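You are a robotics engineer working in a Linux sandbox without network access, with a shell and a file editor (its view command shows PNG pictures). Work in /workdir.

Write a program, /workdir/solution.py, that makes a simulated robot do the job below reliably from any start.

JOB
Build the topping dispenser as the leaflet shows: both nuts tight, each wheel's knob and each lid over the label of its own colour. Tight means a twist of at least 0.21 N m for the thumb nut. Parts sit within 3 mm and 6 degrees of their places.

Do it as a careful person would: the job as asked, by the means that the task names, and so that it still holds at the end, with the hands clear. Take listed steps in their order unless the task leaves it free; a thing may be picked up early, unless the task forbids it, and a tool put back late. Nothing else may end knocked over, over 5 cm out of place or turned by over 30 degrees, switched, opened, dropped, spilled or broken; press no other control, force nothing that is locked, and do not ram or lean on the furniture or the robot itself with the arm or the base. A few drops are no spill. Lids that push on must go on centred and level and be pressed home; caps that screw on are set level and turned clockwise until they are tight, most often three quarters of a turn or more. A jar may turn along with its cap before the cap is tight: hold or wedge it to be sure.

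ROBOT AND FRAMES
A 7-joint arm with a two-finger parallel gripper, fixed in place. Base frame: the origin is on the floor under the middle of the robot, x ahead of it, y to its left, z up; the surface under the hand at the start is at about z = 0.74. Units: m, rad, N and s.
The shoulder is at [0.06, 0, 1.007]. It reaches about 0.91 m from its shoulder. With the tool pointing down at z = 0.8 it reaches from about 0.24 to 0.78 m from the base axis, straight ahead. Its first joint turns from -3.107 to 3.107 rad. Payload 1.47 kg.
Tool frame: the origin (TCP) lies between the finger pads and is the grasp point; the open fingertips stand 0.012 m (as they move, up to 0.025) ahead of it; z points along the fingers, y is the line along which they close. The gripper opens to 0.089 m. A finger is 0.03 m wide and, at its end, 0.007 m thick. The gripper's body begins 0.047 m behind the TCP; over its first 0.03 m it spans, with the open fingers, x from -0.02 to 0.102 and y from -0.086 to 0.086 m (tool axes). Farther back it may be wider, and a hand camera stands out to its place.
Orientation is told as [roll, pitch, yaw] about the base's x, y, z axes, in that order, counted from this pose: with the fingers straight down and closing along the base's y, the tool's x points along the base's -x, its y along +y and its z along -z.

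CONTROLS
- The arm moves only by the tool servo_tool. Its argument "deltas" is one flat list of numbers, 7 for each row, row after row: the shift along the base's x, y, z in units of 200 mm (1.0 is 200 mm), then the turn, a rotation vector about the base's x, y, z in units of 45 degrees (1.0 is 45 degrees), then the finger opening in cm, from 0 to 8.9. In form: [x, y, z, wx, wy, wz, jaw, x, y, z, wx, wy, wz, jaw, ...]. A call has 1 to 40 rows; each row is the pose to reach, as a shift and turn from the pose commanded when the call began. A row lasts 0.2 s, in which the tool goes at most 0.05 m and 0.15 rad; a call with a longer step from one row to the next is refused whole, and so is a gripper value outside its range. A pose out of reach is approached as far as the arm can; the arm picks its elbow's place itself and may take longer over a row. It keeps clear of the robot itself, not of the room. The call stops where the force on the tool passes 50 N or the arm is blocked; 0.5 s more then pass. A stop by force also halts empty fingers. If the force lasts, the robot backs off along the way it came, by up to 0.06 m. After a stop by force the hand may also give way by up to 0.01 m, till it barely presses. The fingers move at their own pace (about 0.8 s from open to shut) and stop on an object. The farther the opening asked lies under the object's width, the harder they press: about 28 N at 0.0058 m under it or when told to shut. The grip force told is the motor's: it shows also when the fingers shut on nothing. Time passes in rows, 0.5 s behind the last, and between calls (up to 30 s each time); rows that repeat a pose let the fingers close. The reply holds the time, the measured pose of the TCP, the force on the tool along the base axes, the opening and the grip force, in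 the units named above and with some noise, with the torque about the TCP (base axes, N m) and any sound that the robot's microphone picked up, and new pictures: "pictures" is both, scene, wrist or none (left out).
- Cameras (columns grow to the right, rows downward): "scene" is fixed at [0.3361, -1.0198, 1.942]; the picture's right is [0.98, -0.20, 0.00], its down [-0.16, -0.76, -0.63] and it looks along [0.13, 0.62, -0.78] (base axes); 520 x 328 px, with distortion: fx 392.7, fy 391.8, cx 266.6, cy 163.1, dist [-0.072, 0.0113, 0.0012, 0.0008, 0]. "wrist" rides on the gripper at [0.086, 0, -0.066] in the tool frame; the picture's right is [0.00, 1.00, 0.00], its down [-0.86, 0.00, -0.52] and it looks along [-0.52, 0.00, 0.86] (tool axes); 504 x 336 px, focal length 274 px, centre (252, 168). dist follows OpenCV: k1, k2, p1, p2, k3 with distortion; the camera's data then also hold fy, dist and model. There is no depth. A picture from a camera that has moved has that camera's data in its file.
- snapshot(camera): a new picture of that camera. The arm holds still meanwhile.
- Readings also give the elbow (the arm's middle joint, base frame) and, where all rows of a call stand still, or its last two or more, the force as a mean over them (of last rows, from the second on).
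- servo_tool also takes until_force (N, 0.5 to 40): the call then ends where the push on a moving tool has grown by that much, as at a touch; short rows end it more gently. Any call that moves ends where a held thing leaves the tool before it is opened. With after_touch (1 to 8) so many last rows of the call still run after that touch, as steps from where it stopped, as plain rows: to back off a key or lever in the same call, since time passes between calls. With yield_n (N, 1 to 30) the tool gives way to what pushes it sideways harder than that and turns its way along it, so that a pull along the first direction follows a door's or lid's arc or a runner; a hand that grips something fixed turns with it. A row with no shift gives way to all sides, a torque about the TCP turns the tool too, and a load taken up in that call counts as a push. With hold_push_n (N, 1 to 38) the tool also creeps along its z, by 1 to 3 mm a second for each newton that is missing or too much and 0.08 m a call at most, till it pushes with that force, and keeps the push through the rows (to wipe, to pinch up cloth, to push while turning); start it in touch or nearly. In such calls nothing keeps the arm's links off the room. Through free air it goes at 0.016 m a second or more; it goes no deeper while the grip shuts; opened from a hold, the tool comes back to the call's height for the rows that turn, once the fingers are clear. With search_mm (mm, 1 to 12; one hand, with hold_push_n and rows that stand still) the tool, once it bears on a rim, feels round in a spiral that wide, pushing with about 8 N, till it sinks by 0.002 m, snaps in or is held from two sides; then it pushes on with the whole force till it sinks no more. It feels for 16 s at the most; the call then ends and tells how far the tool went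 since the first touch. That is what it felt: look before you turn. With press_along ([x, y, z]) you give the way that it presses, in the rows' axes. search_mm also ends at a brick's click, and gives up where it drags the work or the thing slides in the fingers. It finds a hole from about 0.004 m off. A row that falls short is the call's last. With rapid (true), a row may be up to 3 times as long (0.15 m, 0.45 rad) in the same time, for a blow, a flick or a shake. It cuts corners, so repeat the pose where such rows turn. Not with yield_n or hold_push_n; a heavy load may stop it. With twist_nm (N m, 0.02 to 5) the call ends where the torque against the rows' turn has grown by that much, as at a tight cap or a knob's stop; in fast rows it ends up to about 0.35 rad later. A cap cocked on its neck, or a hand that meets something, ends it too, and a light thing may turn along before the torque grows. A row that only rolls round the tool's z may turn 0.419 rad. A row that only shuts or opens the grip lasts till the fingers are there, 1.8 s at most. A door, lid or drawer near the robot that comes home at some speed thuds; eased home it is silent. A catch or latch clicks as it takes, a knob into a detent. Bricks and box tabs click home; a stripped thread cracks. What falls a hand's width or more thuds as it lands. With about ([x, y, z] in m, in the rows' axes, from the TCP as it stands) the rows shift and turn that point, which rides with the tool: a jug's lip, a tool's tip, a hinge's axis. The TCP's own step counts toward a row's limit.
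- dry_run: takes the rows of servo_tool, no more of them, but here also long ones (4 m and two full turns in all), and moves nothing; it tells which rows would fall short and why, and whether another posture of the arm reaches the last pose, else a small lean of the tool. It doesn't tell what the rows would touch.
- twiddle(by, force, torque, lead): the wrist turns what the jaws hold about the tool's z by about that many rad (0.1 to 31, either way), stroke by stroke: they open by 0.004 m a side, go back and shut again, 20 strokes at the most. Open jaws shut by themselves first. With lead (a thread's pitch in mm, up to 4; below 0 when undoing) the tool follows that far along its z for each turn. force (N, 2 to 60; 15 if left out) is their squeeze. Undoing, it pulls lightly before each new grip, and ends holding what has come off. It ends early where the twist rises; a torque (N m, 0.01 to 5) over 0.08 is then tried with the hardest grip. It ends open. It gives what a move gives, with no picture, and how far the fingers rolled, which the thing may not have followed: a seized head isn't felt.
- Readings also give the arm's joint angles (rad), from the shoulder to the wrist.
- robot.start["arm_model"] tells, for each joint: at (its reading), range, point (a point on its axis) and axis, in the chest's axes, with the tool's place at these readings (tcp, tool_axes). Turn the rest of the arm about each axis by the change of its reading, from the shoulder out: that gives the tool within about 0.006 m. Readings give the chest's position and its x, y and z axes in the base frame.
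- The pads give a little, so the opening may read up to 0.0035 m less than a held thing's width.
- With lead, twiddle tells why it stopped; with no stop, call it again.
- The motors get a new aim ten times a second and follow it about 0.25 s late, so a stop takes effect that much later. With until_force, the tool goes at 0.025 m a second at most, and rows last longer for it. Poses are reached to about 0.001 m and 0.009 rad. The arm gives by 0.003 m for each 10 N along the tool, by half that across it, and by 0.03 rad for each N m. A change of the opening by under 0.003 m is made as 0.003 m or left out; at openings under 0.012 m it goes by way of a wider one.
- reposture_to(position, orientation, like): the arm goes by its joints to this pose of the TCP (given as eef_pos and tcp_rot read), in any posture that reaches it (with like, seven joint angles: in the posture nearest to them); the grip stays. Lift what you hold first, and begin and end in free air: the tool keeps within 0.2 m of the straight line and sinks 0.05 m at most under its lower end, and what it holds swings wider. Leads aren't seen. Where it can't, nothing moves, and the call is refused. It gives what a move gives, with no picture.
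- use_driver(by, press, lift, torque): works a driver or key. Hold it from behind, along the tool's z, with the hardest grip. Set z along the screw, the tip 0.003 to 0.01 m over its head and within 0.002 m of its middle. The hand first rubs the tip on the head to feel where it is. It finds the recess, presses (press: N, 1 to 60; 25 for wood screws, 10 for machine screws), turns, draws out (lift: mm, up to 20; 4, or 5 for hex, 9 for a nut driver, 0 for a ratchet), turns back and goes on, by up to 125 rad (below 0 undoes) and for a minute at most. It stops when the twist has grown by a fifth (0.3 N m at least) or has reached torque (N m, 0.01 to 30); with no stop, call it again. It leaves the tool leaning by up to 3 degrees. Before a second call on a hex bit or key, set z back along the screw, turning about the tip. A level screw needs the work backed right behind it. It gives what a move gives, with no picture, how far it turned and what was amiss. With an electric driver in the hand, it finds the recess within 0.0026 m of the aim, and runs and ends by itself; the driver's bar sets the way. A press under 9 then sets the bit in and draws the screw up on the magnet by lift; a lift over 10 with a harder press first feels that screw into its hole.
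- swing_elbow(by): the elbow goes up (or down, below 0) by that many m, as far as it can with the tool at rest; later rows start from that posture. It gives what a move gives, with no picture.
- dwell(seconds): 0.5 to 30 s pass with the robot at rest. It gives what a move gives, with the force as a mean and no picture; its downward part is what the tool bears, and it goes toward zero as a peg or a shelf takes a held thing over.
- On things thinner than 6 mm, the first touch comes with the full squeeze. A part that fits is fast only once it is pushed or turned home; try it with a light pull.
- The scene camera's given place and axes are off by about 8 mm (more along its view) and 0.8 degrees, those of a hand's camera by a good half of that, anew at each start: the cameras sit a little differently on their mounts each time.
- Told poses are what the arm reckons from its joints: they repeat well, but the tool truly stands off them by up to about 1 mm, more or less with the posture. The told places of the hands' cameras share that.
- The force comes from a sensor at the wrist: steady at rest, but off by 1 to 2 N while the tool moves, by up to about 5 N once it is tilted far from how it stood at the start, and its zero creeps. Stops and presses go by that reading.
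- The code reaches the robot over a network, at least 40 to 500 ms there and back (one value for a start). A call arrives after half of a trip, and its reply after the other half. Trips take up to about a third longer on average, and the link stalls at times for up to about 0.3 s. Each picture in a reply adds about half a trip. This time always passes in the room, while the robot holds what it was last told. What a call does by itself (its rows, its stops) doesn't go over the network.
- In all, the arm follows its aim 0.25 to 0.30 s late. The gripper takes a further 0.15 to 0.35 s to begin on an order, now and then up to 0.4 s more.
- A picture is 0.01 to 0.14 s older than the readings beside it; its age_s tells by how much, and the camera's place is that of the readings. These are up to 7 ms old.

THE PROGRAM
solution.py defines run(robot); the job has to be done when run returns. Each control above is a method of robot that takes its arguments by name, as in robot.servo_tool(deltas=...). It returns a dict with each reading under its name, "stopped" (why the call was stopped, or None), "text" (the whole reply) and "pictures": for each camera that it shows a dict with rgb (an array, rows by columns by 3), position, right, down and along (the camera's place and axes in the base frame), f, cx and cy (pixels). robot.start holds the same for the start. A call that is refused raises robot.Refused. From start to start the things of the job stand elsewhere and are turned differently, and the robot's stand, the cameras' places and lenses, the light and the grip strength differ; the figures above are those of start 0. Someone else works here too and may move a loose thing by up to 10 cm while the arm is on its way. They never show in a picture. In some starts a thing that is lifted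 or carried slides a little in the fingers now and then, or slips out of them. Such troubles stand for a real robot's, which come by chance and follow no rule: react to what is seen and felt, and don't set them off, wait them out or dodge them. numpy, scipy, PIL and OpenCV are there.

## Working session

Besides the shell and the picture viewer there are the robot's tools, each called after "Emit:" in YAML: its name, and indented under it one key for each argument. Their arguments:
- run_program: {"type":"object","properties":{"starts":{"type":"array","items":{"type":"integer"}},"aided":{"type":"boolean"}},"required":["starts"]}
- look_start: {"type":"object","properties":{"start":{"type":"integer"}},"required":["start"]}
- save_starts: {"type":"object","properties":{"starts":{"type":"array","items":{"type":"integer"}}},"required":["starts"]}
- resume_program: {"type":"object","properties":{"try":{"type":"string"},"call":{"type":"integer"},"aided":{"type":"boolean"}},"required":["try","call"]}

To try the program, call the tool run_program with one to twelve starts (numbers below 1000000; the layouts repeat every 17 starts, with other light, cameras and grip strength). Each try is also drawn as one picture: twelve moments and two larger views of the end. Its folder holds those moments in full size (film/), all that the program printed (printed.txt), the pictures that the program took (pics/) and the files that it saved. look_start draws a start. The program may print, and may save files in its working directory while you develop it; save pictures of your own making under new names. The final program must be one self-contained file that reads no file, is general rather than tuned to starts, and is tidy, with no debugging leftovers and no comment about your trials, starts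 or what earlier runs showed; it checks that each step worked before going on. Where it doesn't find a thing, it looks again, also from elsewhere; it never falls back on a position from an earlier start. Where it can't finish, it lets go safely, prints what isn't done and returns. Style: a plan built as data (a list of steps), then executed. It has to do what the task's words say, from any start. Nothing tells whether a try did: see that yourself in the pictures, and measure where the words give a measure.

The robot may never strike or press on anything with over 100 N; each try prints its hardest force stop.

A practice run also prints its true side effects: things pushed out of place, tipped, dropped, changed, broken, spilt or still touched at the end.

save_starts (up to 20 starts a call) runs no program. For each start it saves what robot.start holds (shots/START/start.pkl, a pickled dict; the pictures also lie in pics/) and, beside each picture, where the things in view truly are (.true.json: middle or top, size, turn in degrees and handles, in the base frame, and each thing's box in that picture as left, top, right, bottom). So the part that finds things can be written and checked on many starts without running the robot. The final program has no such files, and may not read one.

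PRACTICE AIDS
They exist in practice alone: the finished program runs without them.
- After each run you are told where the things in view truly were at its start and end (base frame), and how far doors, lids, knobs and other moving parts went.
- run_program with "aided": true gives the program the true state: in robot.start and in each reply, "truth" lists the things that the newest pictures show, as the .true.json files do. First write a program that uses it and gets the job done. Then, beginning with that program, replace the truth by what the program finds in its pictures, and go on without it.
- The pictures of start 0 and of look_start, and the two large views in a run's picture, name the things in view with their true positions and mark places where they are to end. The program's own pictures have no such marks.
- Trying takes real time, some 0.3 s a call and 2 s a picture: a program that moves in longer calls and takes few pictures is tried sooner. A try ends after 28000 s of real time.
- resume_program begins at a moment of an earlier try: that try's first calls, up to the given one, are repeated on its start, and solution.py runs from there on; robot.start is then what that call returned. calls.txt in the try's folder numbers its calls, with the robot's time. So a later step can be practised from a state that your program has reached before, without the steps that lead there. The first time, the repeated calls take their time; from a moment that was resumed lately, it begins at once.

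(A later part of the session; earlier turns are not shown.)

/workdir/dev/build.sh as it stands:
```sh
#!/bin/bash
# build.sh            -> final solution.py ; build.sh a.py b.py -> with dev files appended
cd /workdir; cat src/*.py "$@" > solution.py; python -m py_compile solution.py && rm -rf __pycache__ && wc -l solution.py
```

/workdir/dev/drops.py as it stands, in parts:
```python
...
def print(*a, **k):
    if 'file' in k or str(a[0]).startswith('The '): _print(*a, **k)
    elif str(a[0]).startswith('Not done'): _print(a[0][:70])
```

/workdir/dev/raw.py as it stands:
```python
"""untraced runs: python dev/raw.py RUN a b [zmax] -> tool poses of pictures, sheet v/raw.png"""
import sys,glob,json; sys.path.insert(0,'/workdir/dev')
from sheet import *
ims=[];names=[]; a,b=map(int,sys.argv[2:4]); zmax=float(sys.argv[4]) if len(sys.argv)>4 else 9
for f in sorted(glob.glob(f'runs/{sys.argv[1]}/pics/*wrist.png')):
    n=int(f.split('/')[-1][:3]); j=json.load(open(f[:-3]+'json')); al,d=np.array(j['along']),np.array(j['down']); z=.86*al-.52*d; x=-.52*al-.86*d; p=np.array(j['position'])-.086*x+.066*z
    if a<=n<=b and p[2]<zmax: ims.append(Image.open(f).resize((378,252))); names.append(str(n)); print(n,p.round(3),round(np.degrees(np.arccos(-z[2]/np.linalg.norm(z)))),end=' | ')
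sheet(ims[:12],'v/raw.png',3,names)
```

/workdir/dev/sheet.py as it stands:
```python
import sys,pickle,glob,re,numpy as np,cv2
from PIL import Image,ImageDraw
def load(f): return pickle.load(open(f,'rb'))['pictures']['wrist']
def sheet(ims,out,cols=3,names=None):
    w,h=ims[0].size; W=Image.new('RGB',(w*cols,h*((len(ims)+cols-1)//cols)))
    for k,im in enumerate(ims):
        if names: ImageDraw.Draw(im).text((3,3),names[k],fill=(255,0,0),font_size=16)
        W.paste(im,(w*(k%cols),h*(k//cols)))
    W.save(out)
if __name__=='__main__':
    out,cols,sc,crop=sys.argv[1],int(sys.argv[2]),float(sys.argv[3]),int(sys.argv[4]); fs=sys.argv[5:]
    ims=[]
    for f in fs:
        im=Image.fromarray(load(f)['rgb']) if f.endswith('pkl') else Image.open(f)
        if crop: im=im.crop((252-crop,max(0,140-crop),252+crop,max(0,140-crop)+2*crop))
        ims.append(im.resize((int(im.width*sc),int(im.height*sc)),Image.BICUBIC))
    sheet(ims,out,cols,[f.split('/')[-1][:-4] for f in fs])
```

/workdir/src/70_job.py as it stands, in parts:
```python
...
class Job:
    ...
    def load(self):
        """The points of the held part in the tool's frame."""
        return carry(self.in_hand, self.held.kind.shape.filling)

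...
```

Emit:
resume_program:
  try: "034_start801"
  call: 255

```text
start 801: the program ran to its end; ended at 1304 s after 155 calls; force stops 0; side effects: none; picture: runs/036_start801/film.png
truly, at the start (base frame, m): dispenser stand middle [0.592, -0.021, 0.801], turned -78.0 degrees; crumb tray middle [0.621, -0.402, 0.748], turned -78.0 degrees; tray grate middle [0.748, -0.346, 0.749], turned 110.0 degrees; bridge plate middle [0.442, -0.083, 0.756], turned -84.0 degrees; chute middle [0.501, 0.201, 0.77], turned -55.0 degrees; purple paddle wheel middle [0.514, -0.382, 0.757], turned -58.0 degrees; hopper middle [0.733, 0.317, 0.789], turned 175.0 degrees; purple hopper lid middle [0.421, 0.15, 0.752], turned 1.0 degrees; chute middle [0.621, 0.374, 0.77], turned -168.0 degrees; orange paddle wheel middle [0.491, -0.486, 0.757], turned 29.0 degrees; hopper middle [0.379, 0.291, 0.789], turned 5.0 degrees; orange hopper lid middle [0.706, 0.42, 0.752], turned -10.0 degrees; chute middle [0.702, 0.159, 0.77], turned -167.0 degrees; green paddle wheel middle [0.5, -0.298, 0.757], turned -92.0 degrees; hopper middle [0.605, 0.231, 0.789], turned -150.0 degrees; green hopper lid middle [0.464, 0.387, 0.752], turned -79.0 degrees
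truly, at the end (base frame, m): dispenser stand middle [0.591, -0.021, 0.801], turned -77.0 degrees; crumb tray middle [0.6, -0.018, 0.762], turned -77.0 degrees; tray grate middle [0.599, -0.018, 0.767], turned 103.0 degrees; bridge plate middle [0.6, -0.019, 0.844], turned -77.0 degrees; chute middle [0.618, -0.097, 0.856], turned -78.0 degrees; purple paddle wheel middle [0.574, 0.057, 0.872], turned -77.0 degrees; hopper middle [0.618, -0.097, 0.927], turned 102.0 degrees; purple hopper lid middle [0.583, 0.06, 0.981], turned -77.0 degrees; chute middle [0.583, 0.059, 0.856], turned 103.0 degrees; orange paddle wheel middle [0.592, -0.02, 0.872], turned -77.0 degrees; hopper middle [0.6, -0.018, 0.927], turned -77.0 degrees; orange hopper lid middle [0.6, -0.018, 0.981], turned -77.0 degrees; chute middle [0.6, -0.019, 0.856], turned 103.0 degrees; green paddle wheel middle [0.609, -0.1, 0.872], turned -78.0 degrees; hopper middle [0.583, 0.06, 0.927], turned -77.0 degrees; green hopper lid middle [0.617, -0.097, 0.981], turned -77.0 degrees
mount the left hopper True
mount the middle hopper True
mount the right hopper True
mount the left lid: the lid was not between the fingers
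mount the left lid True
mount the middle lid True
mount the right lid True
```

```bash
cd /workdir && grep "push\|CONFIRMED\|INSERTED" runs/036_start801/note.txt | grep -v '!!' | cut -c1-150; cat > /tmp/t.py <<'EOF'
import glob,json,numpy as np
for f in sorted(glob.glob('runs/035_start917/pics/*wrist.png')):
    n=int(f.split('/')[-1][:3]); j=json.load(open(f[:-3]+'json')); al,d=np.array(j['along']),np.array(j['down']); z=.86*al-.52*d; x=-.52*al-.86*d; p=np.array(j['position'])-.086*x+.066*z
    if p[2]<1.0 and p[1]<-.2 and p[0]<.52: print(n,p.round(3),end=' | ')
EOF
python /tmp/t.py
```

```text
[266]   push (20,) {} [0.1 0.2 0.3] [-0.2 -0.   0. ] contact_force: [-6.1, -0.9, 19.6] | mean force: [-4.64, -0.79, 15.18]
[267]   push (1.5,) {} [ 0.6 -0.9  0. ] [ 0.2  0.  -0. ] contact_force: [0.1, -0.5, 0.4] | mean force: [-0.34, -0.42, 2.77]
[267]   INSERTED hopper -0.2
[272]   CONFIRMED hopper [ 2.1  0.7 -1.3] [   1.5    0.4 -179.5]
[283]   push (20,) {} [ 0.2 -0.4  0.1] [0. 0. 0.] contact_force: [-6.1, 0.3, 19.8] | mean force: [-5.05, 0.16, 16.33]
[284]   push (1.5,) {} [-0.5  1.1 -0.3] [0. 0. 0.] contact_force: [0.1, -0.4, 0.8] | mean force: [-0.24, -0.44, 2.97]
[284]   INSERTED hopper -1.1
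[289]   CONFIRMED hopper [-2.   0.7 -0.7] [ 0.2  0.9 -0. ]
[310]   push (20,) {} [ 0.1 -0.8  0.4] [0.  0.6 0.2] contact_force: [-5.2, 0.9, 18.7] | mean force: [-4.47, 1.13, 14.55]
[311]   push (1.5,) {} [-0.3  0.5 -0.2] [-0.  -0.4 -0.1] contact_force: [-0.3, -0.5, 0.3] | mean force: [-0.43, -0.21, 3.09]
[311]   INSERTED hopper -1.6
[316]   CONFIRMED hopper [ 0.4  1.5 -0. ] [  0.2  -0.6 179.9]
[360]   push (20,) {} [ 0.2 -0.7  0.1] [ 0.5  0.3 -0. ] contact_force: [-4.6, -0.1, 19.1] | mean force: [-3.76, 0.05, 14.61]
[361]   push (1.5,) {} [-0.   1.1 -0.2] [-0.6 -0.3  0. ] contact_force: [0.0, -0.3, 0.3] | mean force: [-0.43, 0.1, 3.77]
[361]   INSERTED lid 0.2
[366]   CONFIRMED lid [-0.1  0.9  0.8] [ 0.4 -0.9  0.6]
[387]   push (20,) {} [ 1.  -0.4  0.1] [ 0.1  0.9 -0. ] contact_force: [-4.0, -0.3, 20.4] | mean force: [-2.84, -0.24, 14.8]
[388]   push (1.5,) {} [-1.6  0.3 -0.2] [-0.1 -0.9  0.1] contact_force: [-0.4, 0.2, 1.0] | mean force: [0.01, -0.21, 3.89]
[388]   INSERTED lid 0.2
[393]   CONFIRMED lid [-0.9  0.9  0.3] [   0.8    1.6 -179.6]
[404]   push (20,) {} [1.3 0.5 0. ] [-0.2  0.8  0. ] contact_force: [-4.2, 1.2, 19.0] | mean force: [-3.29, 0.92, 14.31]
[405]   push (1.5,) {} [-1.4 -0.7 -0.1] [ 0.2 -0.7 -0. ] contact_force: [0.1, -0.2, 1.1] | mean force: [0.17, -0.11, 4.12]
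[405]   INSERTED lid 0.1
[410]   CONFIRMED lid [-0.4  0.7 -0.4] [   0.3    1.2 -179.6]
290 [ 0.398 -0.297  0.837] | 350 [ 0.423 -0.357  0.838] | 366 [ 0.463 -0.423  0.837] | 375 [ 0.504 -0.351  0.813] | 401 [ 0.514 -0.374  0.838] | 
```

```bash
cd /workdir && python dev/raw.py 035_start917 288 345 1.03; cp v/raw.png v/raw1.png; echo; python dev/raw.py 035_start917 364 380 1.03
```

```text
288 [ 0.58  -0.08   0.983] 0 | 290 [ 0.398 -0.297  0.837] 0 | 297 [0.516 0.139 0.968] 0 | 300 [0.415 0.242 0.858] 0 | 326 [0.447 0.241 0.877] 0 | 328 [0.409 0.208 0.867] 20 | 330 [0.43  0.252 0.877] 0 | 332 [0.453 0.274 0.874] 10 | 334 [0.401 0.238 0.837] 0 | 340 [0.557 0.133 0.938] 0 | 
366 [ 0.463 -0.423  0.837] 0 | 373 [ 0.502 -0.06   0.967] 0 | 375 [ 0.504 -0.351  0.813] 33 | 
```

View /workdir/v/raw1.png

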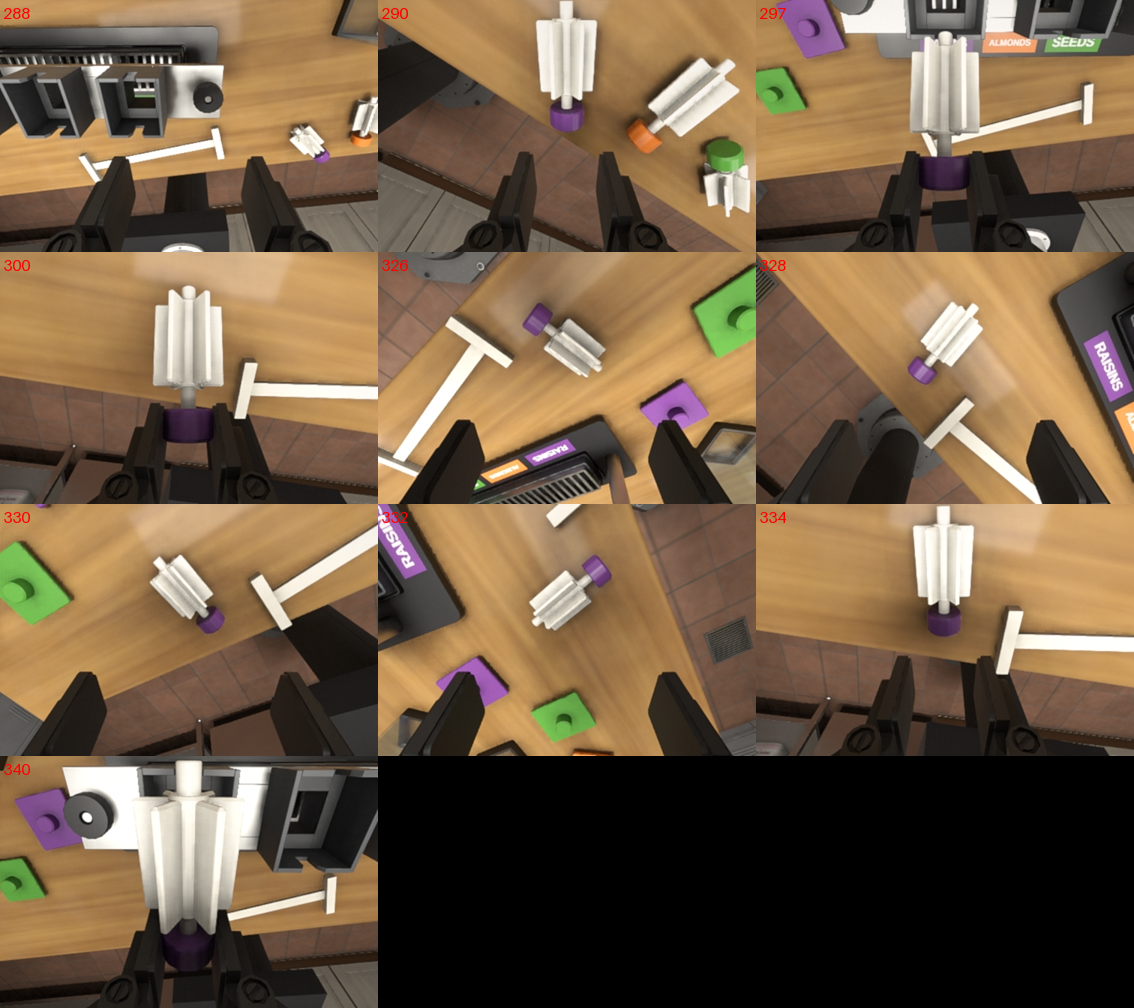

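View /workdir/v/raw.png

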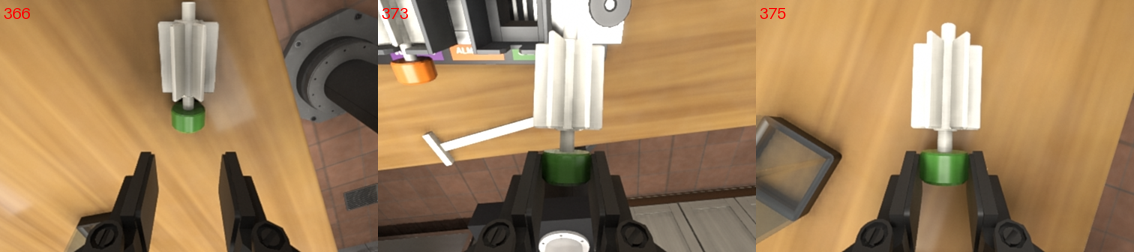

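```bash
cd /workdir; awk 'length>130' src/*.py; python dev/arity.py; dev/build.sh; tail -8 solution.py; sed -n '/    def insert/,/    def set_in/p' solution.py | tail -20
```

```text
ARITY 1266 self.chart.layers.clear()
unused ['run']
unknown set()
undefined set()
2256 solution.py
    return False


def run(robot):
    job = Job(robot, BASE_SEATS + BRIDGE_SEATS + UPPER_SEATS)
    left = list(itertools.dropwhile(lambda step: carry_out(job, *step), PLAN))
    carry_out(job, "withdraw the hand", Job.withdraw)
    print(f"Not done: {'; '.join(title for title, *_ in left)}." if left else "The dispenser is built.")
        tool = seat.releases(self.scene.stand)[which] @ inverse(self.in_hand)
        room = self.planner.room(tool[None], self.grasp.width + PLAY, others)[0]
        if not (seen and near(tool, tools[which], *MOST_SLIDE) and room > -MM):
            raise Trouble(f"the {kind.name} has slid too far in the fingers")
        self.arm.move_to(shifted(tool, (kind.entry + 6) * MM * UP), until_force=6)
        high = self.arm.feel_to(shifted(tool, -4 * MM * UP), 4) - 4 * MM
        if kind.push and high > 1.8 * MM:
            self.arm.press(kind.push, search_mm=3.0)
        if kind in (HOPPER, LID):
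            self.press_home(kind, tool)
        return self.arm.pose[2, 3] - tool[2, 3]

    def press_home(self, kind, tool):
        """The arm gives sideways as it presses, and takes the stack along within its play; easing off brings it back."""
        self.arm.press(kind.push)
        if 1.5 * MM < self.arm.pose[2, 3] - tool[2, 3] < (kind.entry - 2) * MM:
            self.arm.press(35)
        self.arm.press(1.5, [self.arm.aim] * 10)

    def set_in(self, seat):
```

Emit:
run_program:
  starts: [1003,1005,1006,1008,1009,1011,1012,1013,1015,1017,1018,1019]

```text
start 1003: the program ran to its end; ended at 2080 s after 615 calls; force stops 0; side effects: none; picture: runs/037_start1003/film.png
truly, at the start (base frame, m): dispenser stand middle [0.502, -0.001, 0.801], turned -80.0 degrees; crumb tray middle [0.544, -0.352, 0.748], turned -80.0 degrees; tray grate middle [0.654, -0.372, 0.749], turned -63.0 degrees; bridge plate middle [0.387, -0.041, 0.756], turned -79.0 degrees; chute middle [0.308, 0.403, 0.77], turned -67.0 degrees; purple paddle wheel middle [0.553, -0.56, 0.757], turned 179.0 degrees; hopper middle [0.521, 0.353, 0.789], turned 9.0 degrees; purple hopper lid middle [0.639, 0.061, 0.752], turned -55.0 degrees; chute middle [0.616, 0.294, 0.77], turned 116.0 degrees; orange paddle wheel middle [0.44, -0.467, 0.757], turned -76.0 degrees; hopper middle [0.344, 0.203, 0.789], turned -2.0 degrees; orange hopper lid middle [0.718, 0.437, 0.752], turned -143.0 degrees; chute middle [0.326, 0.293, 0.77], turned 4.0 degrees; green paddle wheel middle [0.438, -0.32, 0.757], turned -27.0 degrees; hopper middle [0.489, 0.229, 0.789], turned -86.0 degrees; green hopper lid middle [0.415, 0.345, 0.752], turned -79.0 degrees
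truly, at the end (base frame, m): dispenser stand middle [0.502, -0.001, 0.801], turned -80.0 degrees; crumb tray middle [0.51, 0.0, 0.762], turned -80.0 degrees; tray grate middle [0.51, 0.001, 0.767], turned -80.0 degrees; bridge plate middle [0.51, 0.001, 0.844], turned -80.0 degrees; chute middle [0.511, 0.002, 0.856], turned -80.0 degrees; purple paddle wheel middle [0.488, 0.079, 0.872], turned -80.0 degrees; hopper middle [0.496, 0.081, 0.927], turned -80.0 degrees; purple hopper lid middle [0.496, 0.081, 0.981], turned 100.0 degrees; chute middle [0.496, 0.08, 0.856], turned 100.0 degrees; orange paddle wheel middle [0.502, 0.001, 0.872], turned -80.0 degrees; hopper middle [0.525, -0.077, 0.927], turned -80.0 degrees; orange hopper lid middle [0.511, 0.002, 0.981], turned 100.0 degrees; chute middle [0.525, -0.077, 0.856], turned -80.0 degrees; green paddle wheel middle [0.516, -0.078, 0.872], turned -80.0 degrees; hopper middle [0.511, 0.002, 0.927], turned -80.0 degrees; green hopper lid middle [0.525, -0.076, 0.981], turned -80.0 degrees
mount the left thumb nut: the thumb nut was not between the fingers
mount the right hopper: the part slipped out of the fingers
mount the right hopper: a move ended early: the arm fell short
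The dispenser is built.

start 1005: the program ran to its end; ended at 1367 s after 384 calls; force stops 0; side effects: none; picture: runs/037_start1005/film.png
truly, at the start (base frame, m): dispenser stand middle [0.592, -0.021, 0.801], turned -78.0 degrees; crumb tray middle [0.621, -0.402, 0.748], turned -78.0 degrees; tray grate middle [0.748, -0.346, 0.749], turned 110.0 degrees; bridge plate middle [0.442, -0.083, 0.756], turned -84.0 degrees; chute middle [0.501, 0.201, 0.77], turned -55.0 degrees; purple paddle wheel middle [0.514, -0.382, 0.757], turned -58.0 degrees; hopper middle [0.733, 0.317, 0.789], turned 175.0 degrees; purple hopper lid middle [0.421, 0.15, 0.752], turned 1.0 degrees; chute middle [0.621, 0.374, 0.77], turned -168.0 degrees; orange paddle wheel middle [0.491, -0.486, 0.757], turned 29.0 degrees; hopper middle [0.379, 0.291, 0.789], turned 5.0 degrees; orange hopper lid middle [0.706, 0.42, 0.752], turned -10.0 degrees; chute middle [0.702, 0.159, 0.77], turned -167.0 degrees; green paddle wheel middle [0.5, -0.298, 0.757], turned -92.0 degrees; hopper middle [0.605, 0.231, 0.789], turned -150.0 degrees; green hopper lid middle [0.464, 0.387, 0.752], turned -79.0 degrees
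truly, at the end (base frame, m): dispenser stand middle [0.591, -0.021, 0.801], turned -77.0 degrees; crumb tray middle [0.6, -0.019, 0.762], turned -77.0 degrees; tray grate middle [0.6, -0.019, 0.767], turned 103.0 degrees; bridge plate middle [0.6, -0.019, 0.844], turned -77.0 degrees; chute middle [0.618, -0.097, 0.856], turned -78.0 degrees; purple paddle wheel middle [0.573, 0.057, 0.872], turned -78.0 degrees; hopper middle [0.617, -0.098, 0.927], turned 102.0 degrees; purple hopper lid middle [0.583, 0.059, 0.981], turned -79.0 degrees; chute middle [0.583, 0.059, 0.856], turned 102.0 degrees; orange paddle wheel middle [0.591, -0.022, 0.872], turned -78.0 degrees; hopper middle [0.6, -0.02, 0.927], turned -78.0 degrees; orange hopper lid middle [0.599, -0.019, 0.981], turned -78.0 degrees; chute middle [0.6, -0.019, 0.856], turned 102.0 degrees; green paddle wheel middle [0.608, -0.099, 0.872], turned -78.0 degrees; hopper middle [0.583, 0.059, 0.927], turned -78.0 degrees; green hopper lid middle [0.617, -0.097, 0.981], turned -78.0 degrees
The dispenser is built.

start 1006: the program ran to its end; ended at 1323 s after 435 calls; force stops 0; side effects: none; picture: runs/037_start1006/film.png
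truly, at the start (base frame, m): dispenser stand middle [0.571, 0.013, 0.801], turned -93.0 degrees; crumb tray middle [0.512, -0.297, 0.748], turned -91.0 degrees; tray grate middle [0.608, -0.338, 0.749], turned -92.0 degrees; bridge plate middle [0.425, 0.089, 0.756], turned -96.0 degrees; chute middle [0.427, 0.413, 0.77], turned -119.0 degrees; purple paddle wheel middle [0.411, -0.251, 0.757], turned 49.0 degrees; hopper middle [0.725, 0.191, 0.789], turned -166.0 degrees; purple hopper lid middle [0.536, 0.253, 0.752], turned 178.0 degrees; chute middle [0.554, 0.341, 0.77], turned -102.0 degrees; orange paddle wheel middle [0.404, -0.493, 0.757], turned 111.0 degrees; hopper middle [0.703, 0.34, 0.789], turned 135.0 degrees; orange hopper lid middle [0.561, 0.429, 0.752], turned 69.0 degrees; chute middle [0.437, 0.311, 0.77], turned 152.0 degrees; green paddle wheel middle [0.725, -0.344, 0.757], turned 82.0 degrees; hopper middle [0.72, -0.081, 0.789], turned -54.0 degrees; green hopper lid middle [0.836, 0.319, 0.752], turned -147.0 degrees
truly, at the end (base frame, m): dispenser stand middle [0.57, 0.013, 0.801], turned -93.0 degrees; crumb tray middle [0.578, 0.013, 0.762], turned -93.0 degrees; tray grate middle [0.578, 0.013, 0.767], turned -94.0 degrees; bridge plate middle [0.579, 0.013, 0.844], turned -93.0 degrees; chute middle [0.574, -0.067, 0.856], turned -94.0 degrees; purple paddle wheel middle [0.574, 0.092, 0.872], turned -94.0 degrees; hopper middle [0.583, 0.092, 0.927], turned -94.0 degrees; purple hopper lid middle [0.583, 0.093, 0.981], turned 86.0 degrees; chute middle [0.579, 0.013, 0.856], turned -92.0 degrees; orange paddle wheel middle [0.57, 0.012, 0.872], turned -92.0 degrees; hopper middle [0.573, -0.068, 0.927], turned 86.0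 degrees; orange hopper lid middle [0.579, 0.013, 0.981], turned 88.0 degrees; chute middle [0.584, 0.092, 0.856], turned 87.0 degrees; green paddle wheel middle [0.565, -0.066, 0.872], turned -94.0 degrees; hopper middle [0.579, 0.012, 0.927], turned -92.0 degrees; green hopper lid middle [0.573, -0.068, 0.981], turned 86.0 degrees
mount the middle paddle wheel: the part slipped out of the fingers
mount the middle paddle wheel: the part slipped out of the fingers
The dispenser is built.

start 1008: the program ran to its end; ended at 1449 s after 418 calls; force stops 0; side effects: none; picture: runs/037_start1008/film.png
truly, at the start (base frame, m): dispenser stand middle [0.569, 0.089, 0.801], turned -89.0 degrees; crumb tray middle [0.589, -0.253, 0.748], turned -86.0 degrees; tray grate middle [0.772, -0.286, 0.749], turned 173.0 degrees; bridge plate middle [0.407, 0.061, 0.756], turned -82.0 degrees; chute middle [0.345, 0.475, 0.77], turned 47.0 degrees; purple paddle wheel middle [0.483, -0.267, 0.757], turned 111.0 degrees; hopper middle [0.644, 0.533, 0.789], turned -173.0 degrees; purple hopper lid middle [0.37, 0.29, 0.752], turned 142.0 degrees; chute middle [0.385, 0.388, 0.77], turned 11.0 degrees; orange paddle wheel middle [0.482, -0.419, 0.757], turned -167.0 degrees; hopper middle [0.754, 0.348, 0.789], turned 25.0 degrees; orange hopper lid middle [0.553, 0.486, 0.752], turned 34.0 degrees; chute middle [0.695, 0.169, 0.77], turned 163.0 degrees; green paddle wheel middle [0.462, -0.152, 0.757], turned -112.0 degrees; hopper middle [0.636, 0.366, 0.789], turned -112.0 degrees; green hopper lid middle [0.479, 0.326, 0.752], turned 57.0 degrees
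truly, at the end (base frame, m): dispenser stand middle [0.569, 0.089, 0.801], turned -89.0 degrees; crumb tray middle [0.577, 0.089, 0.762], turned -89.0 degrees; tray grate middle [0.576, 0.088, 0.767], turned -89.0 degrees; bridge plate middle [0.576, 0.089, 0.844], turned -89.0 degrees; chute middle [0.579, 0.009, 0.856], turned -89.0 degrees; purple paddle wheel middle [0.566, 0.168, 0.872], turned -89.0 degrees; hopper middle [0.578, 0.009, 0.927], turned 91.0 degrees; purple hopper lid middle [0.574, 0.17, 0.981], turned 91.0 degrees; chute middle [0.575, 0.169, 0.856], turned -89.0 degrees; orange paddle wheel middle [0.567, 0.088, 0.872], turned -89.0 degrees; hopper middle [0.575, 0.169, 0.927], turned 91.0 degrees; orange hopper lid middle [0.576, 0.09, 0.981], turned -89.0 degrees; chute middle [0.577, 0.089, 0.856], turned 91.0 degrees; green paddle wheel middle [0.57, 0.009, 0.872], turned -89.0 degrees; hopper middle [0.577, 0.089, 0.927], turned -89.0 degrees; green hopper lid middle [0.578, 0.01, 0.981], turned 91.0 degrees
mount the middle hopper: the part slipped out of the fingers
The dispenser is built.

start 1009: the program ran to its end; ended at 1177 s after 384 calls; force stops 0; side effects: none; picture: runs/037_start1009/film.png
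truly, at the start (base frame, m): dispenser stand middle [0.462, 0.014, 0.801], turned -93.0 degrees; crumb tray middle [0.427, -0.294, 0.748], turned 84.0 degrees; tray grate middle [0.541, -0.365, 0.749], turned 103.0 degrees; bridge plate middle [0.313, 0.01, 0.756], turned -105.0 degrees; chute middle [0.414, 0.472, 0.77], turned -13.0 degrees; purple paddle wheel middle [0.292, -0.29, 0.757], turned -77.0 degrees; hopper middle [0.674, 0.414, 0.789], turned -91.0 degrees; purple hopper lid middle [0.593, 0.031, 0.752], turned -11.0 degrees; chute middle [0.425, 0.327, 0.77], turned 92.0 degrees; orange paddle wheel middle [0.331, -0.435, 0.757], turned -172.0 degrees; hopper middle [0.56, 0.333, 0.789], turned -94.0 degrees; orange hopper lid middle [0.501, 0.463, 0.752], turned -79.0 degrees; chute middle [0.384, 0.248, 0.77], turned -80.0 degrees; green paddle wheel middle [0.34, -0.216, 0.757], turned -103.0 degrees; hopper middle [0.532, 0.235, 0.789], turned -102.0 degrees; green hopper lid middle [0.687, 0.3, 0.752], turned -89.0 degrees
truly, at the end (base frame, m): dispenser stand middle [0.462, 0.014, 0.801], turned -93.0 degrees; crumb tray middle [0.47, 0.013, 0.762], turned 87.0 degrees; tray grate middle [0.47, 0.012, 0.767], turned 87.0 degrees; bridge plate middle [0.47, 0.014, 0.844], turned -93.0 degrees; chute middle [0.475, 0.094, 0.856], turned -93.0 degrees; purple paddle wheel middle [0.467, 0.094, 0.872], turned -93.0 degrees; hopper middle [0.466, -0.066, 0.927], turned -93.0 degrees; purple hopper lid middle [0.475, 0.094, 0.981], turned -94.0 degrees; chute middle [0.466, -0.066, 0.856], turned 87.0 degrees; orange paddle wheel middle [0.461, 0.015, 0.872], turned -93.0 degrees; hopper middle [0.47, 0.014, 0.927], turned -93.0 degrees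; orange hopper lid middle [0.47, 0.015, 0.981], turned -94.0 degrees; chute middle [0.47, 0.014, 0.856], turned -93.0 degrees; green paddle wheel middle [0.457, -0.065, 0.872], turned -93.0 degrees; hopper middle [0.475, 0.094, 0.927], turned -94.0 degrees; green hopper lid middle [0.465, -0.066, 0.981], turned -93.0 degrees
The dispenser is built.

start 1011: the program ran to its end; ended at 1260 s after 378 calls; force stops 0; side effects: none; picture: runs/037_start1011/film.png
truly, at the start (base frame, m): dispenser stand middle [0.484, 0.022, 0.801], turned -90.0 degrees; crumb tray middle [0.555, -0.42, 0.748], turned 90.0 degrees; tray grate middle [0.727, -0.332, 0.749], turned -35.0 degrees; bridge plate middle [0.352, 0.024, 0.756], turned -86.0 degrees; chute middle [0.66, 0.405, 0.77], turned -66.0 degrees; purple paddle wheel middle [0.401, -0.341, 0.757], turned -96.0 degrees; hopper middle [0.564, 0.496, 0.789], turned 105.0 degrees; purple hopper lid middle [0.521, 0.272, 0.752], turned -40.0 degrees; chute middle [0.423, 0.247, 0.77], turned 150.0 degrees; orange paddle wheel middle [0.394, -0.487, 0.757], turned 84.0 degrees; hopper middle [0.559, 0.401, 0.789], turned 75.0 degrees; orange hopper lid middle [0.434, 0.366, 0.752], turned 7.0 degrees; chute middle [0.334, 0.271, 0.77], turned 3.0 degrees; green paddle wheel middle [0.404, -0.233, 0.757], turned 82.0 degrees; hopper middle [0.648, 0.259, 0.789], turned -91.0 degrees; green hopper lid middle [0.363, 0.479, 0.752], turned 107.0 degrees
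truly, at the end (base frame, m): dispenser stand middle [0.482, 0.022, 0.801], turned -90.0 degrees; crumb tray middle [0.491, 0.022, 0.762], turned 90.0 degrees; tray grate middle [0.49, 0.022, 0.767], turned 90.0 degrees; bridge plate middle [0.491, 0.022, 0.844], turned -90.0 degrees; chute middle [0.491, -0.058, 0.856], turned -90.0 degrees; purple paddle wheel middle [0.481, 0.102, 0.872], turned -90.0 degrees; hopper middle [0.491, -0.058, 0.927], turned 91.0 degrees; purple hopper lid middle [0.491, 0.102, 0.981], turned -90.0 degrees; chute middle [0.491, 0.101, 0.856], turned 90.0 degrees; orange paddle wheel middle [0.483, 0.022, 0.872], turned -90.0 degrees; hopper middle [0.491, 0.101, 0.927], turned 90.0 degrees; orange hopper lid middle [0.491, 0.022, 0.981], turned -89.0 degrees; chute middle [0.491, 0.022, 0.856], turned -90.0 degrees; green paddle wheel middle [0.482, -0.059, 0.872], turned -90.0 degrees; hopper middle [0.491, 0.022, 0.927], turned -89.0 degrees; green hopper lid middle [0.492, -0.058, 0.981], turned 91.0 degrees
The dispenser is built.

start 1012: the program ran to its end; ended at 1562 s after 491 calls; force stops 0; side effects: none; picture: runs/037_start1012/film.png
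truly, at the start (base frame, m): dispenser stand middle [0.571, 0.134, 0.801], turned -79.0 degrees; crumb tray middle [0.572, -0.19, 0.748], turned -90.0 degrees; tray grate middle [0.729, -0.185, 0.749], turned 135.0 degrees; bridge plate middle [0.386, 0.224, 0.756], turned -78.0 degrees; chute middle [0.365, 0.46, 0.77], turned 24.0 degrees; purple paddle wheel middle [0.429, -0.22, 0.757], turned -80.0 degrees; hopper middle [0.661, 0.609, 0.789], turned 97.0 degrees; purple hopper lid middle [0.701, 0.436, 0.752], turned -113.0 degrees; chute middle [0.469, 0.365, 0.77], turned -154.0 degrees; orange paddle wheel middle [0.475, -0.345, 0.757], turned 152.0 degrees; hopper middle [0.469, 0.47, 0.789], turned 10.0 degrees; orange hopper lid middle [0.495, 0.561, 0.752], turned -95.0 degrees; chute middle [0.39, 0.562, 0.77], turned -35.0 degrees; green paddle wheel middle [0.441, -0.056, 0.757], turned 2.0 degrees; hopper middle [0.564, 0.407, 0.789], turned -16.0 degrees; green hopper lid middle [0.706, 0.338, 0.752], turned -162.0 degrees
truly, at the end (base frame, m): dispenser stand middle [0.571, 0.134, 0.801], turned -79.0 degrees; crumb tray middle [0.579, 0.135, 0.762], turned -79.0 degrees; tray grate middle [0.58, 0.135, 0.767], turned -79.0 degrees; bridge plate middle [0.58, 0.134, 0.844], turned -79.0 degrees; chute middle [0.58, 0.134, 0.856], turned -79.0 degrees; purple paddle wheel middle [0.555, 0.212, 0.872], turned -79.0 degrees; hopper middle [0.595, 0.055, 0.927], turned 101.0 degrees; purple hopper lid middle [0.564, 0.213, 0.981], turned -79.0 degrees; chute middle [0.595, 0.056, 0.856], turned 101.0 degrees; orange paddle wheel middle [0.571, 0.133, 0.872], turned -79.0 degrees; hopper middle [0.579, 0.134, 0.927], turned 101.0 degrees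; orange hopper lid middle [0.579, 0.133, 0.981], turned -79.0 degrees; chute middle [0.564, 0.213, 0.856], turned -79.0 degrees; green paddle wheel middle [0.585, 0.054, 0.872], turned -79.0 degrees; hopper middle [0.564, 0.212, 0.927], turned -79.0 degrees; green hopper lid middle [0.595, 0.055, 0.981], turned -79.0 degrees
mount the grate: the part slipped out of the fingers
mount the left hopper: the part slipped out of the fingers
The dispenser is built.

start 1013: the program ran to its end; ended at 1975 s after 601 calls; force stops 0; side effects: none; picture: runs/037_start1013/film.png
truly, at the start (base frame, m): dispenser stand middle [0.501, -0.221, 0.801], turned -132.0 degrees; crumb tray middle [0.326, -0.501, 0.748], turned -126.0 degrees; tray grate middle [0.407, -0.558, 0.749], turned 53.0 degrees; bridge plate middle [0.358, -0.154, 0.755], turned -146.0 degrees; chute middle [0.881, -0.02, 0.77], turned 0.0 degrees; purple paddle wheel middle [0.252, -0.41, 0.757], turned -157.0 degrees; hopper middle [0.81, 0.067, 0.789], turned -88.0 degrees; purple hopper lid middle [0.661, -0.279, 0.752], turned 68.0 degrees; chute middle [0.508, 0.061, 0.77], turned -8.0 degrees; orange paddle wheel middle [0.174, -0.341, 0.757], turned 127.0 degrees; hopper middle [0.83, -0.167, 0.789], turned 14.0 degrees; orange hopper lid middle [0.699, 0.184, 0.752], turned 163.0 degrees; chute middle [0.584, 0.004, 0.77], turned -117.0 degrees; green paddle wheel middle [0.542, -0.421, 0.757], turned 45.0 degrees; hopper middle [0.753, -0.059, 0.789], turned 6.0 degrees; green hopper lid middle [0.628, 0.115, 0.752], turned -117.0 degrees
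truly, at the end (base frame, m): dispenser stand middle [0.501, -0.221, 0.801], turned -132.0 degrees; crumb tray middle [0.506, -0.226, 0.762], turned -132.0 degrees; tray grate middle [0.506, -0.226, 0.767], turned 48.0 degrees; bridge plate middle [0.506, -0.225, 0.844], turned -132.0 degrees; chute middle [0.452, -0.284, 0.856], turned 47.0 degrees; purple paddle wheel middle [0.554, -0.161, 0.872], turned -132.0 degrees; hopper middle [0.452, -0.284, 0.927], turned -133.0 degrees; purple hopper lid middle [0.56, -0.168, 0.981], turned 48.0 degrees; chute middle [0.506, -0.226, 0.856], turned -132.0 degrees; orange paddle wheel middle [0.5, -0.22, 0.872], turned -132.0 degrees; hopper middle [0.56, -0.167, 0.927], turned 48.0 degrees; orange hopper lid middle [0.506, -0.225, 0.981], turned 48.0 degrees; chute middle [0.56, -0.167, 0.856], turned -132.0 degrees; green paddle wheel middle [0.445, -0.279, 0.872], turned -133.0 degrees; hopper middle [0.506, -0.225, 0.927], turned 48.0 degrees; green hopper lid middle [0.452, -0.284, 0.981], turned -133.0 degrees
mount the right paddle wheel: the part slipped out of the fingers
The dispenser is built.

start 1015: the program ran to its end; ended at 1666 s after 518 calls; force stops 0; side effects: none; picture: runs/037_start1015/film.png
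truly, at the start (base frame, m): dispenser stand middle [0.388, 0.289, 0.801], turned -80.0 degrees; crumb tray middle [0.454, -0.025, 0.748], turned -90.0 degrees; tray grate middle [0.648, 0.036, 0.749], turned 97.0 degrees; bridge plate middle [0.256, 0.323, 0.756], turned -78.0 degrees; chute middle [0.237, 0.604, 0.77], turned 2.0 degrees; purple paddle wheel middle [0.343, -0.042, 0.757], turned -84.0 degrees; hopper middle [0.405, 0.736, 0.789], turned 105.0 degrees; purple hopper lid middle [0.329, 0.507, 0.752], turned -78.0 degrees; chute middle [0.172, 0.525, 0.77], turned -90.0 degrees; hopper middle [0.449, 0.648, 0.789], turned -79.0 degrees; orange hopper lid middle [0.192, 0.692, 0.752], turned -107.0 degrees; chute middle [0.579, 0.397, 0.77], turned -54.0 degrees; green paddle wheel middle [0.293, 0.025, 0.757], turned -108.0 degrees; hopper middle [0.452, 0.552, 0.789], turned -73.0 degrees; green hopper lid middle [0.334, 0.627, 0.752], turned -91.0 degrees; thumb nut middle [0.522, 0.183, 0.748], turned 18.0 degrees
truly, at the end (base frame, m): dispenser stand middle [0.388, 0.289, 0.801], turned -80.0 degrees; crumb tray middle [0.396, 0.29, 0.762], turned -80.0 degrees; tray grate middle [0.396, 0.289, 0.767], turned 100.0 degrees; bridge plate middle [0.395, 0.29, 0.844], turned -80.0 degrees; chute middle [0.396, 0.29, 0.856], turned -80.0 degrees; purple paddle wheel middle [0.375, 0.368, 0.872], turned -81.0 degrees; hopper middle [0.408, 0.211, 0.927], turned 99.0 degrees; purple hopper lid middle [0.382, 0.369, 0.981], turned -81.0 degrees; orange paddle wheel middle [0.387, 0.289, 0.872], turned -80.0 degrees; hopper middle [0.396, 0.29, 0.927], turned 100.0 degrees; orange hopper lid middle [0.396, 0.289, 0.981], turned -80.0 degrees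; chute middle [0.382, 0.369, 0.856], turned -81.0 degrees; green paddle wheel middle [0.4, 0.209, 0.872], turned -81.0 degrees; hopper middle [0.382, 0.369, 0.927], turned -81.0 degrees; green hopper lid middle [0.409, 0.21, 0.981], turned -81.0 degrees; thumb nut middle [0.371, 0.436, 0.856], turned -96.0 degrees
mount the middle paddle wheel: a move ended early: stopped in row 7: the force on the tool changed by as much as was asked; the commanded pose now lies on the row's line, as far along as the tool got
mount the middle hopper: the part slipped out of the fingers
The dispenser is built.

start 1017: the program ran to its end; ended at 2494 s after 697 calls; force stops 0; side effects: none; picture: runs/037_start1017/film.png
truly, at the start (base frame, m): dispenser stand middle [0.579, -0.049, 0.801], turned -101.0 degrees; crumb tray middle [0.516, -0.386, 0.748], turned -106.0 degrees; tray grate middle [0.695, -0.426, 0.749], turned -11.0 degrees; bridge plate middle [0.456, -0.022, 0.756], turned -100.0 degrees; chute middle [0.524, 0.41, 0.77], turned 144.0 degrees; purple paddle wheel middle [0.415, -0.34, 0.757], turned 86.0 degrees; hopper middle [0.868, 0.315, 0.789], turned -82.0 degrees; purple hopper lid middle [0.732, -0.047, 0.752], turned 2.0 degrees; chute middle [0.659, 0.204, 0.77], turned -145.0 degrees; orange paddle wheel middle [0.373, -0.447, 0.757], turned -126.0 degrees; hopper middle [0.729, 0.293, 0.789], turned 132.0 degrees; orange hopper lid middle [0.629, 0.342, 0.752], turned -4.0 degrees; chute middle [0.557, 0.242, 0.77], turned -87.0 degrees; green paddle wheel middle [0.43, -0.269, 0.757], turned -97.0 degrees; hopper middle [0.748, 0.111, 0.789], turned 174.0 degrees; green hopper lid middle [0.834, 0.196, 0.752], turned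 103.0 degrees
truly, at the end (base frame, m): dispenser stand middle [0.579, -0.049, 0.801], turned -101.0 degrees; crumb tray middle [0.586, -0.051, 0.762], turned -101.0 degrees; tray grate middle [0.587, -0.051, 0.767], turned -101.0 degrees; bridge plate middle [0.587, -0.05, 0.844], turned -101.0 degrees; chute middle [0.602, 0.029, 0.856], turned 79.0 degrees; purple paddle wheel middle [0.593, 0.032, 0.872], turned -101.0 degrees; hopper middle [0.571, -0.128, 0.927], turned -101.0 degrees; purple hopper lid middle [0.602, 0.03, 0.981], turned -101.0 degrees; chute middle [0.571, -0.128, 0.856], turned -101.0 degrees; orange paddle wheel middle [0.578, -0.049, 0.872], turned -101.0 degrees; hopper middle [0.587, -0.049, 0.927], turned 79.0 degrees; orange hopper lid middle [0.587, -0.049, 0.981], turned -101.0 degrees; chute middle [0.587, -0.05, 0.856], turned -101.0 degrees; green paddle wheel middle [0.562, -0.127, 0.872], turned -101.0 degrees; hopper middle [0.602, 0.03, 0.927], turned -101.0 degrees; green hopper lid middle [0.571, -0.128, 0.981], turned 79.0 degrees
bring forward the parts behind the stand: the lid was not between the fingers
mount the left lid: the lid is not where it was
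Not sure that the left thumb nut is still in its place.
Not sure that the right thumb nut is still in its place.
The dispenser is built.

start 1018: the program ran to its end; ended at 1612 s after 496 calls; force stops 0; side effects: none; picture: runs/037_start1018/film.png
truly, at the start (base frame, m): dispenser stand middle [0.476, 0.024, 0.801], turned -100.0 degrees; crumb tray middle [0.382, -0.278, 0.748], turned -103.0 degrees; tray grate middle [0.474, -0.321, 0.749], turned -92.0 degrees; bridge plate middle [0.348, 0.078, 0.756], turned -102.0 degrees; chute middle [0.439, 0.509, 0.77], turned 48.0 degrees; purple paddle wheel middle [0.303, -0.199, 0.757], turned -25.0 degrees; hopper middle [0.711, 0.413, 0.789], turned 14.0 degrees; purple hopper lid middle [0.625, 0.314, 0.752], turned -38.0 degrees; chute middle [0.582, 0.226, 0.77], turned 3.0 degrees; orange paddle wheel middle [0.311, -0.462, 0.757], turned -58.0 degrees; hopper middle [0.714, 0.208, 0.789], turned -159.0 degrees; orange hopper lid middle [0.601, 0.446, 0.752], turned 172.0 degrees; chute middle [0.36, 0.306, 0.77], turned 49.0 degrees; green paddle wheel middle [0.258, -0.324, 0.757], turned 84.0 degrees; hopper middle [0.66, 0.014, 0.789], turned -22.0 degrees; green hopper lid middle [0.476, 0.336, 0.752], turned -163.0 degrees
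truly, at the end (base frame, m): dispenser stand middle [0.476, 0.024, 0.801], turned -100.0 degrees; crumb tray middle [0.484, 0.022, 0.762], turned -100.0 degrees; tray grate middle [0.484, 0.022, 0.767], turned -100.0 degrees; bridge plate middle [0.485, 0.023, 0.844], turned -100.0 degrees; hopper middle [0.47, -0.056, 0.927], turned 81.0 degrees; purple hopper lid middle [0.498, 0.102, 0.981], turned -101.0 degrees; chute middle [0.485, 0.023, 0.856], turned -100.0 degrees; orange paddle wheel middle [0.475, 0.024, 0.872], turned -100.0 degrees; hopper middle [0.499, 0.102, 0.927], turned -100.0 degrees; orange hopper lid middle [0.484, 0.024, 0.981], turned 80.0 degrees; chute middle [0.471, -0.056, 0.856], turned -99.0 degrees; green paddle wheel middle [0.461, -0.055, 0.872], turned -99.0 degrees; hopper middle [0.484, 0.023, 0.927], turned 80.0 degrees; green hopper lid middle [0.47, -0.057, 0.981], turned 81.0 degrees; thumb nut middle [0.458, -0.123, 0.856], turned -87.0 degrees; bridge rest middle [0.348, 0.078, 0.746], turned -102.0 degrees
mount the grate: the grate was not between the fingers
mount the left chute: the part slipped out of the fingers
mount the left paddle wheel: the part slipped out of the fingers
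The dispenser is built.

start 1019: the program ran to its end; ended at 1321 s after 374 calls; force stops 0; side effects: none; picture: runs/037_start1019/film.png
truly, at the start (base frame, m): dispenser stand middle [0.588, 0.048, 0.801], turned -96.0 degrees; crumb tray middle [0.604, -0.325, 0.748], turned -70.0 degrees; tray grate middle [0.737, -0.311, 0.749], turned -79.0 degrees; bridge plate middle [0.425, 0.008, 0.756], turned -83.0 degrees; chute middle [0.431, 0.489, 0.77], turned -150.0 degrees; purple paddle wheel middle [0.428, -0.272, 0.757], turned -50.0 degrees; hopper middle [0.632, 0.426, 0.789], turned -89.0 degrees; purple hopper lid middle [0.591, 0.296, 0.752], turned -84.0 degrees; chute middle [0.417, 0.376, 0.77], turned 146.0 degrees; orange paddle wheel middle [0.463, -0.355, 0.757], turned -88.0 degrees; hopper middle [0.691, 0.33, 0.789], turned 44.0 degrees; orange hopper lid middle [0.526, 0.49, 0.752], turned 146.0 degrees; chute middle [0.418, 0.281, 0.77], turned -100.0 degrees; green paddle wheel middle [0.446, -0.459, 0.757], turned 154.0 degrees; hopper middle [0.856, 0.332, 0.789], turned 113.0 degrees; green hopper lid middle [0.516, 0.387, 0.752], turned -88.0 degrees
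truly, at the end (base frame, m): dispenser stand middle [0.588, 0.048, 0.801], turned -97.0 degrees; crumb tray middle [0.595, 0.047, 0.762], turned -96.0 degrees; tray grate middle [0.596, 0.048, 0.767], turned -97.0 degrees; bridge plate middle [0.596, 0.048, 0.844], turned -97.0 degrees; chute middle [0.587, -0.032, 0.856], turned 83.0 degrees; purple paddle wheel middle [0.596, 0.128, 0.872], turned -96.0 degrees; hopper middle [0.586, -0.033, 0.927], turned -97.0 degrees; purple hopper lid middle [0.605, 0.126, 0.981], turned -96.0 degrees; chute middle [0.605, 0.127, 0.856], turned 84.0 degrees; orange paddle wheel middle [0.586, 0.048, 0.872], turned -96.0 degrees; hopper middle [0.595, 0.047, 0.927], turned 84.0 degrees; orange hopper lid middle [0.595, 0.046, 0.981], turned 84.0 degrees; chute middle [0.595, 0.047, 0.856], turned -96.0 degrees; green paddle wheel middle [0.577, -0.031, 0.872], turned -97.0 degrees; hopper middle [0.605, 0.126, 0.927], turned 84.0 degrees; green hopper lid middle [0.586, -0.033, 0.981], turned -97.0 degrees
The dispenser is built.
```

```bash
cd /workdir && cp solution.py /tmp/final_037.py && cp -r src /tmp/src_037
for d in runs/037*; do echo -n "${d##*start}: "; awk '{ if ($4=="twiddle") printf "%d(%.0fs) ", $1, $2-p; p=$2 }' $d/calls.txt; echo; done; python dev/raw.py 037_start1017 678 700 >/dev/null
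```

```text
1003: 150(64s) 152(63s) 154(35s) 172(65s) 174(63s) 176(34s) 
1005: 119(65s) 121(63s) 123(35s) 140(64s) 142(62s) 144(65s) 
1006: 119(64s) 121(62s) 123(34s) 140(66s) 142(63s) 144(35s) 
1008: 129(66s) 131(62s) 133(42s) 150(66s) 152(63s) 154(35s) 
1009: 117(67s) 119(63s) 121(35s) 139(64s) 141(63s) 143(35s) 
1011: 120(67s) 122(63s) 124(34s) 142(66s) 144(63s) 146(36s) 
1012: 154(64s) 156(62s) 158(35s) 175(64s) 177(62s) 179(35s) 
1013: 139(65s) 141(62s) 143(26s) 160(66s) 162(61s) 164(25s) 
1015: 147(64s) 149(62s) 151(35s) 168(66s) 170(61s) 172(35s) 
1017: 370(66s) 372(62s) 374(35s) 392(65s) 394(62s) 396(35s) 
1018: 151(66s) 153(62s) 155(35s) 172(64s) 174(63s) 176(35s) 
1019: 130(65s) 132(63s) 134(35s) 151(67s) 153(65s) 155(35s) 
```

View /workdir/v/raw.png

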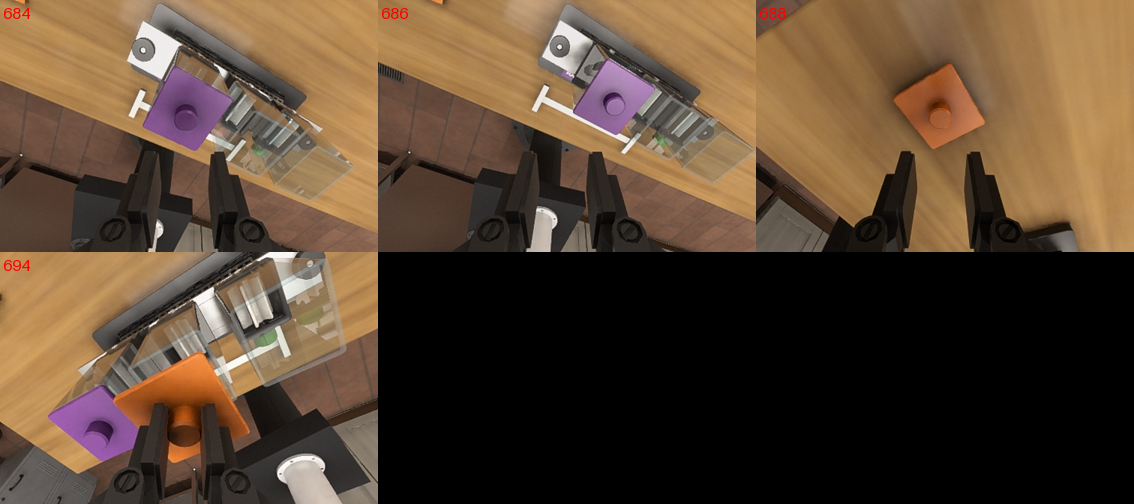

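```bash
cd /workdir && ls runs/037_start1017/pics/*wrist.png | tail -9 | xargs -n1 basename | tr '\n' ' '; N=$(ls runs/037_start1017/pics/*wrist.png | tail -8 | head -1 | xargs basename | cut -c1-3); python dev/raw.py 037_start1017 $N 999 >/dev/null; cat dev/replay.py | head -30; awk '{ if ($2-p>14 && $4!="twiddle") printf "%d(%.0fs) ", $1, $2-p; p=$2 }' runs/037_start1017/calls.txt
```

```text
735_wrist.png 738_wrist.png 740_wrist.png 742_wrist.png 744_wrist.png 747_wrist.png 749_wrist.png 751_wrist.png 753_wrist.png """scene of an untraced run from its pictures"""
import sys; sys.path.insert(0,'/workdir/dev')
from t_rum import *
def raw_views(d,jaws={}):
    s=pickle.load(open('/workdir/shots/0/start.pkl','rb')); tool=frame(s['eef_pos'],Rotation.from_euler('xyz',s['tcp_rot']).as_matrix()@FINGERS_DOWN)
    eye=Eye(inverse(tool)@camera_pose(s['pictures']['wrist'])); V=[]
    for f in sorted(glob.glob(f'/workdir/runs/{d}/pics/*wrist.png'))[1:]:
        p=json.load(open(f[:-3]+'json')); p['rgb']=np.array(Image.open(f).convert('RGB')); n=int(f.split('/')[-1][:3]); v=View(p,eye,jaws.get(n,.0887)); v.n=n; V.append(v)
    return V
def raw_scene(V,stand):
    sc=Scene(); sc.stand=Thing(STAND,stand,None,True); sc.things=[sc.stand]; sc.calibrate(V[1:7],stand,0); return sc
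if __name__=='__main__':
    V=raw_views('030_start613'); print([v.n for v in V if v.n<170]); sc=raw_scene(V,flat(.502,-.023,.74,-86*DEG))
    sc.take_stock(V[7:19]); print('missing',[k.name for k in sc.missing()])
    sc.take_stock(V[7:31]); print('missing',[k.name for k in sc.missing()]); pickle.dump([(t.kind.name,t.pose,t.station,t.mounted) for t in sc.things],open('/tmp/613.pkl','wb'))
    print([(v.n,v.tool[:3,3].round(2).tolist()) for v in V if 99<v.n<165])
17(18s) 48(17s) 74(36s) 82(31s) 90(22s) 98(31s) 106(34s) 114(21s) 131(20s) 165(19s) 173(36s) 198(33s) 206(33s) 216(34s) 224(28s) 232(31s) 240(33s) 248(28s) 256(26s) 293(22s) 303(31s) 311(24s) 319(32s) 327(33s) 335(32s) 422(16s) 437(19s) 453(14s) 602(16s) 666(22s) 
```

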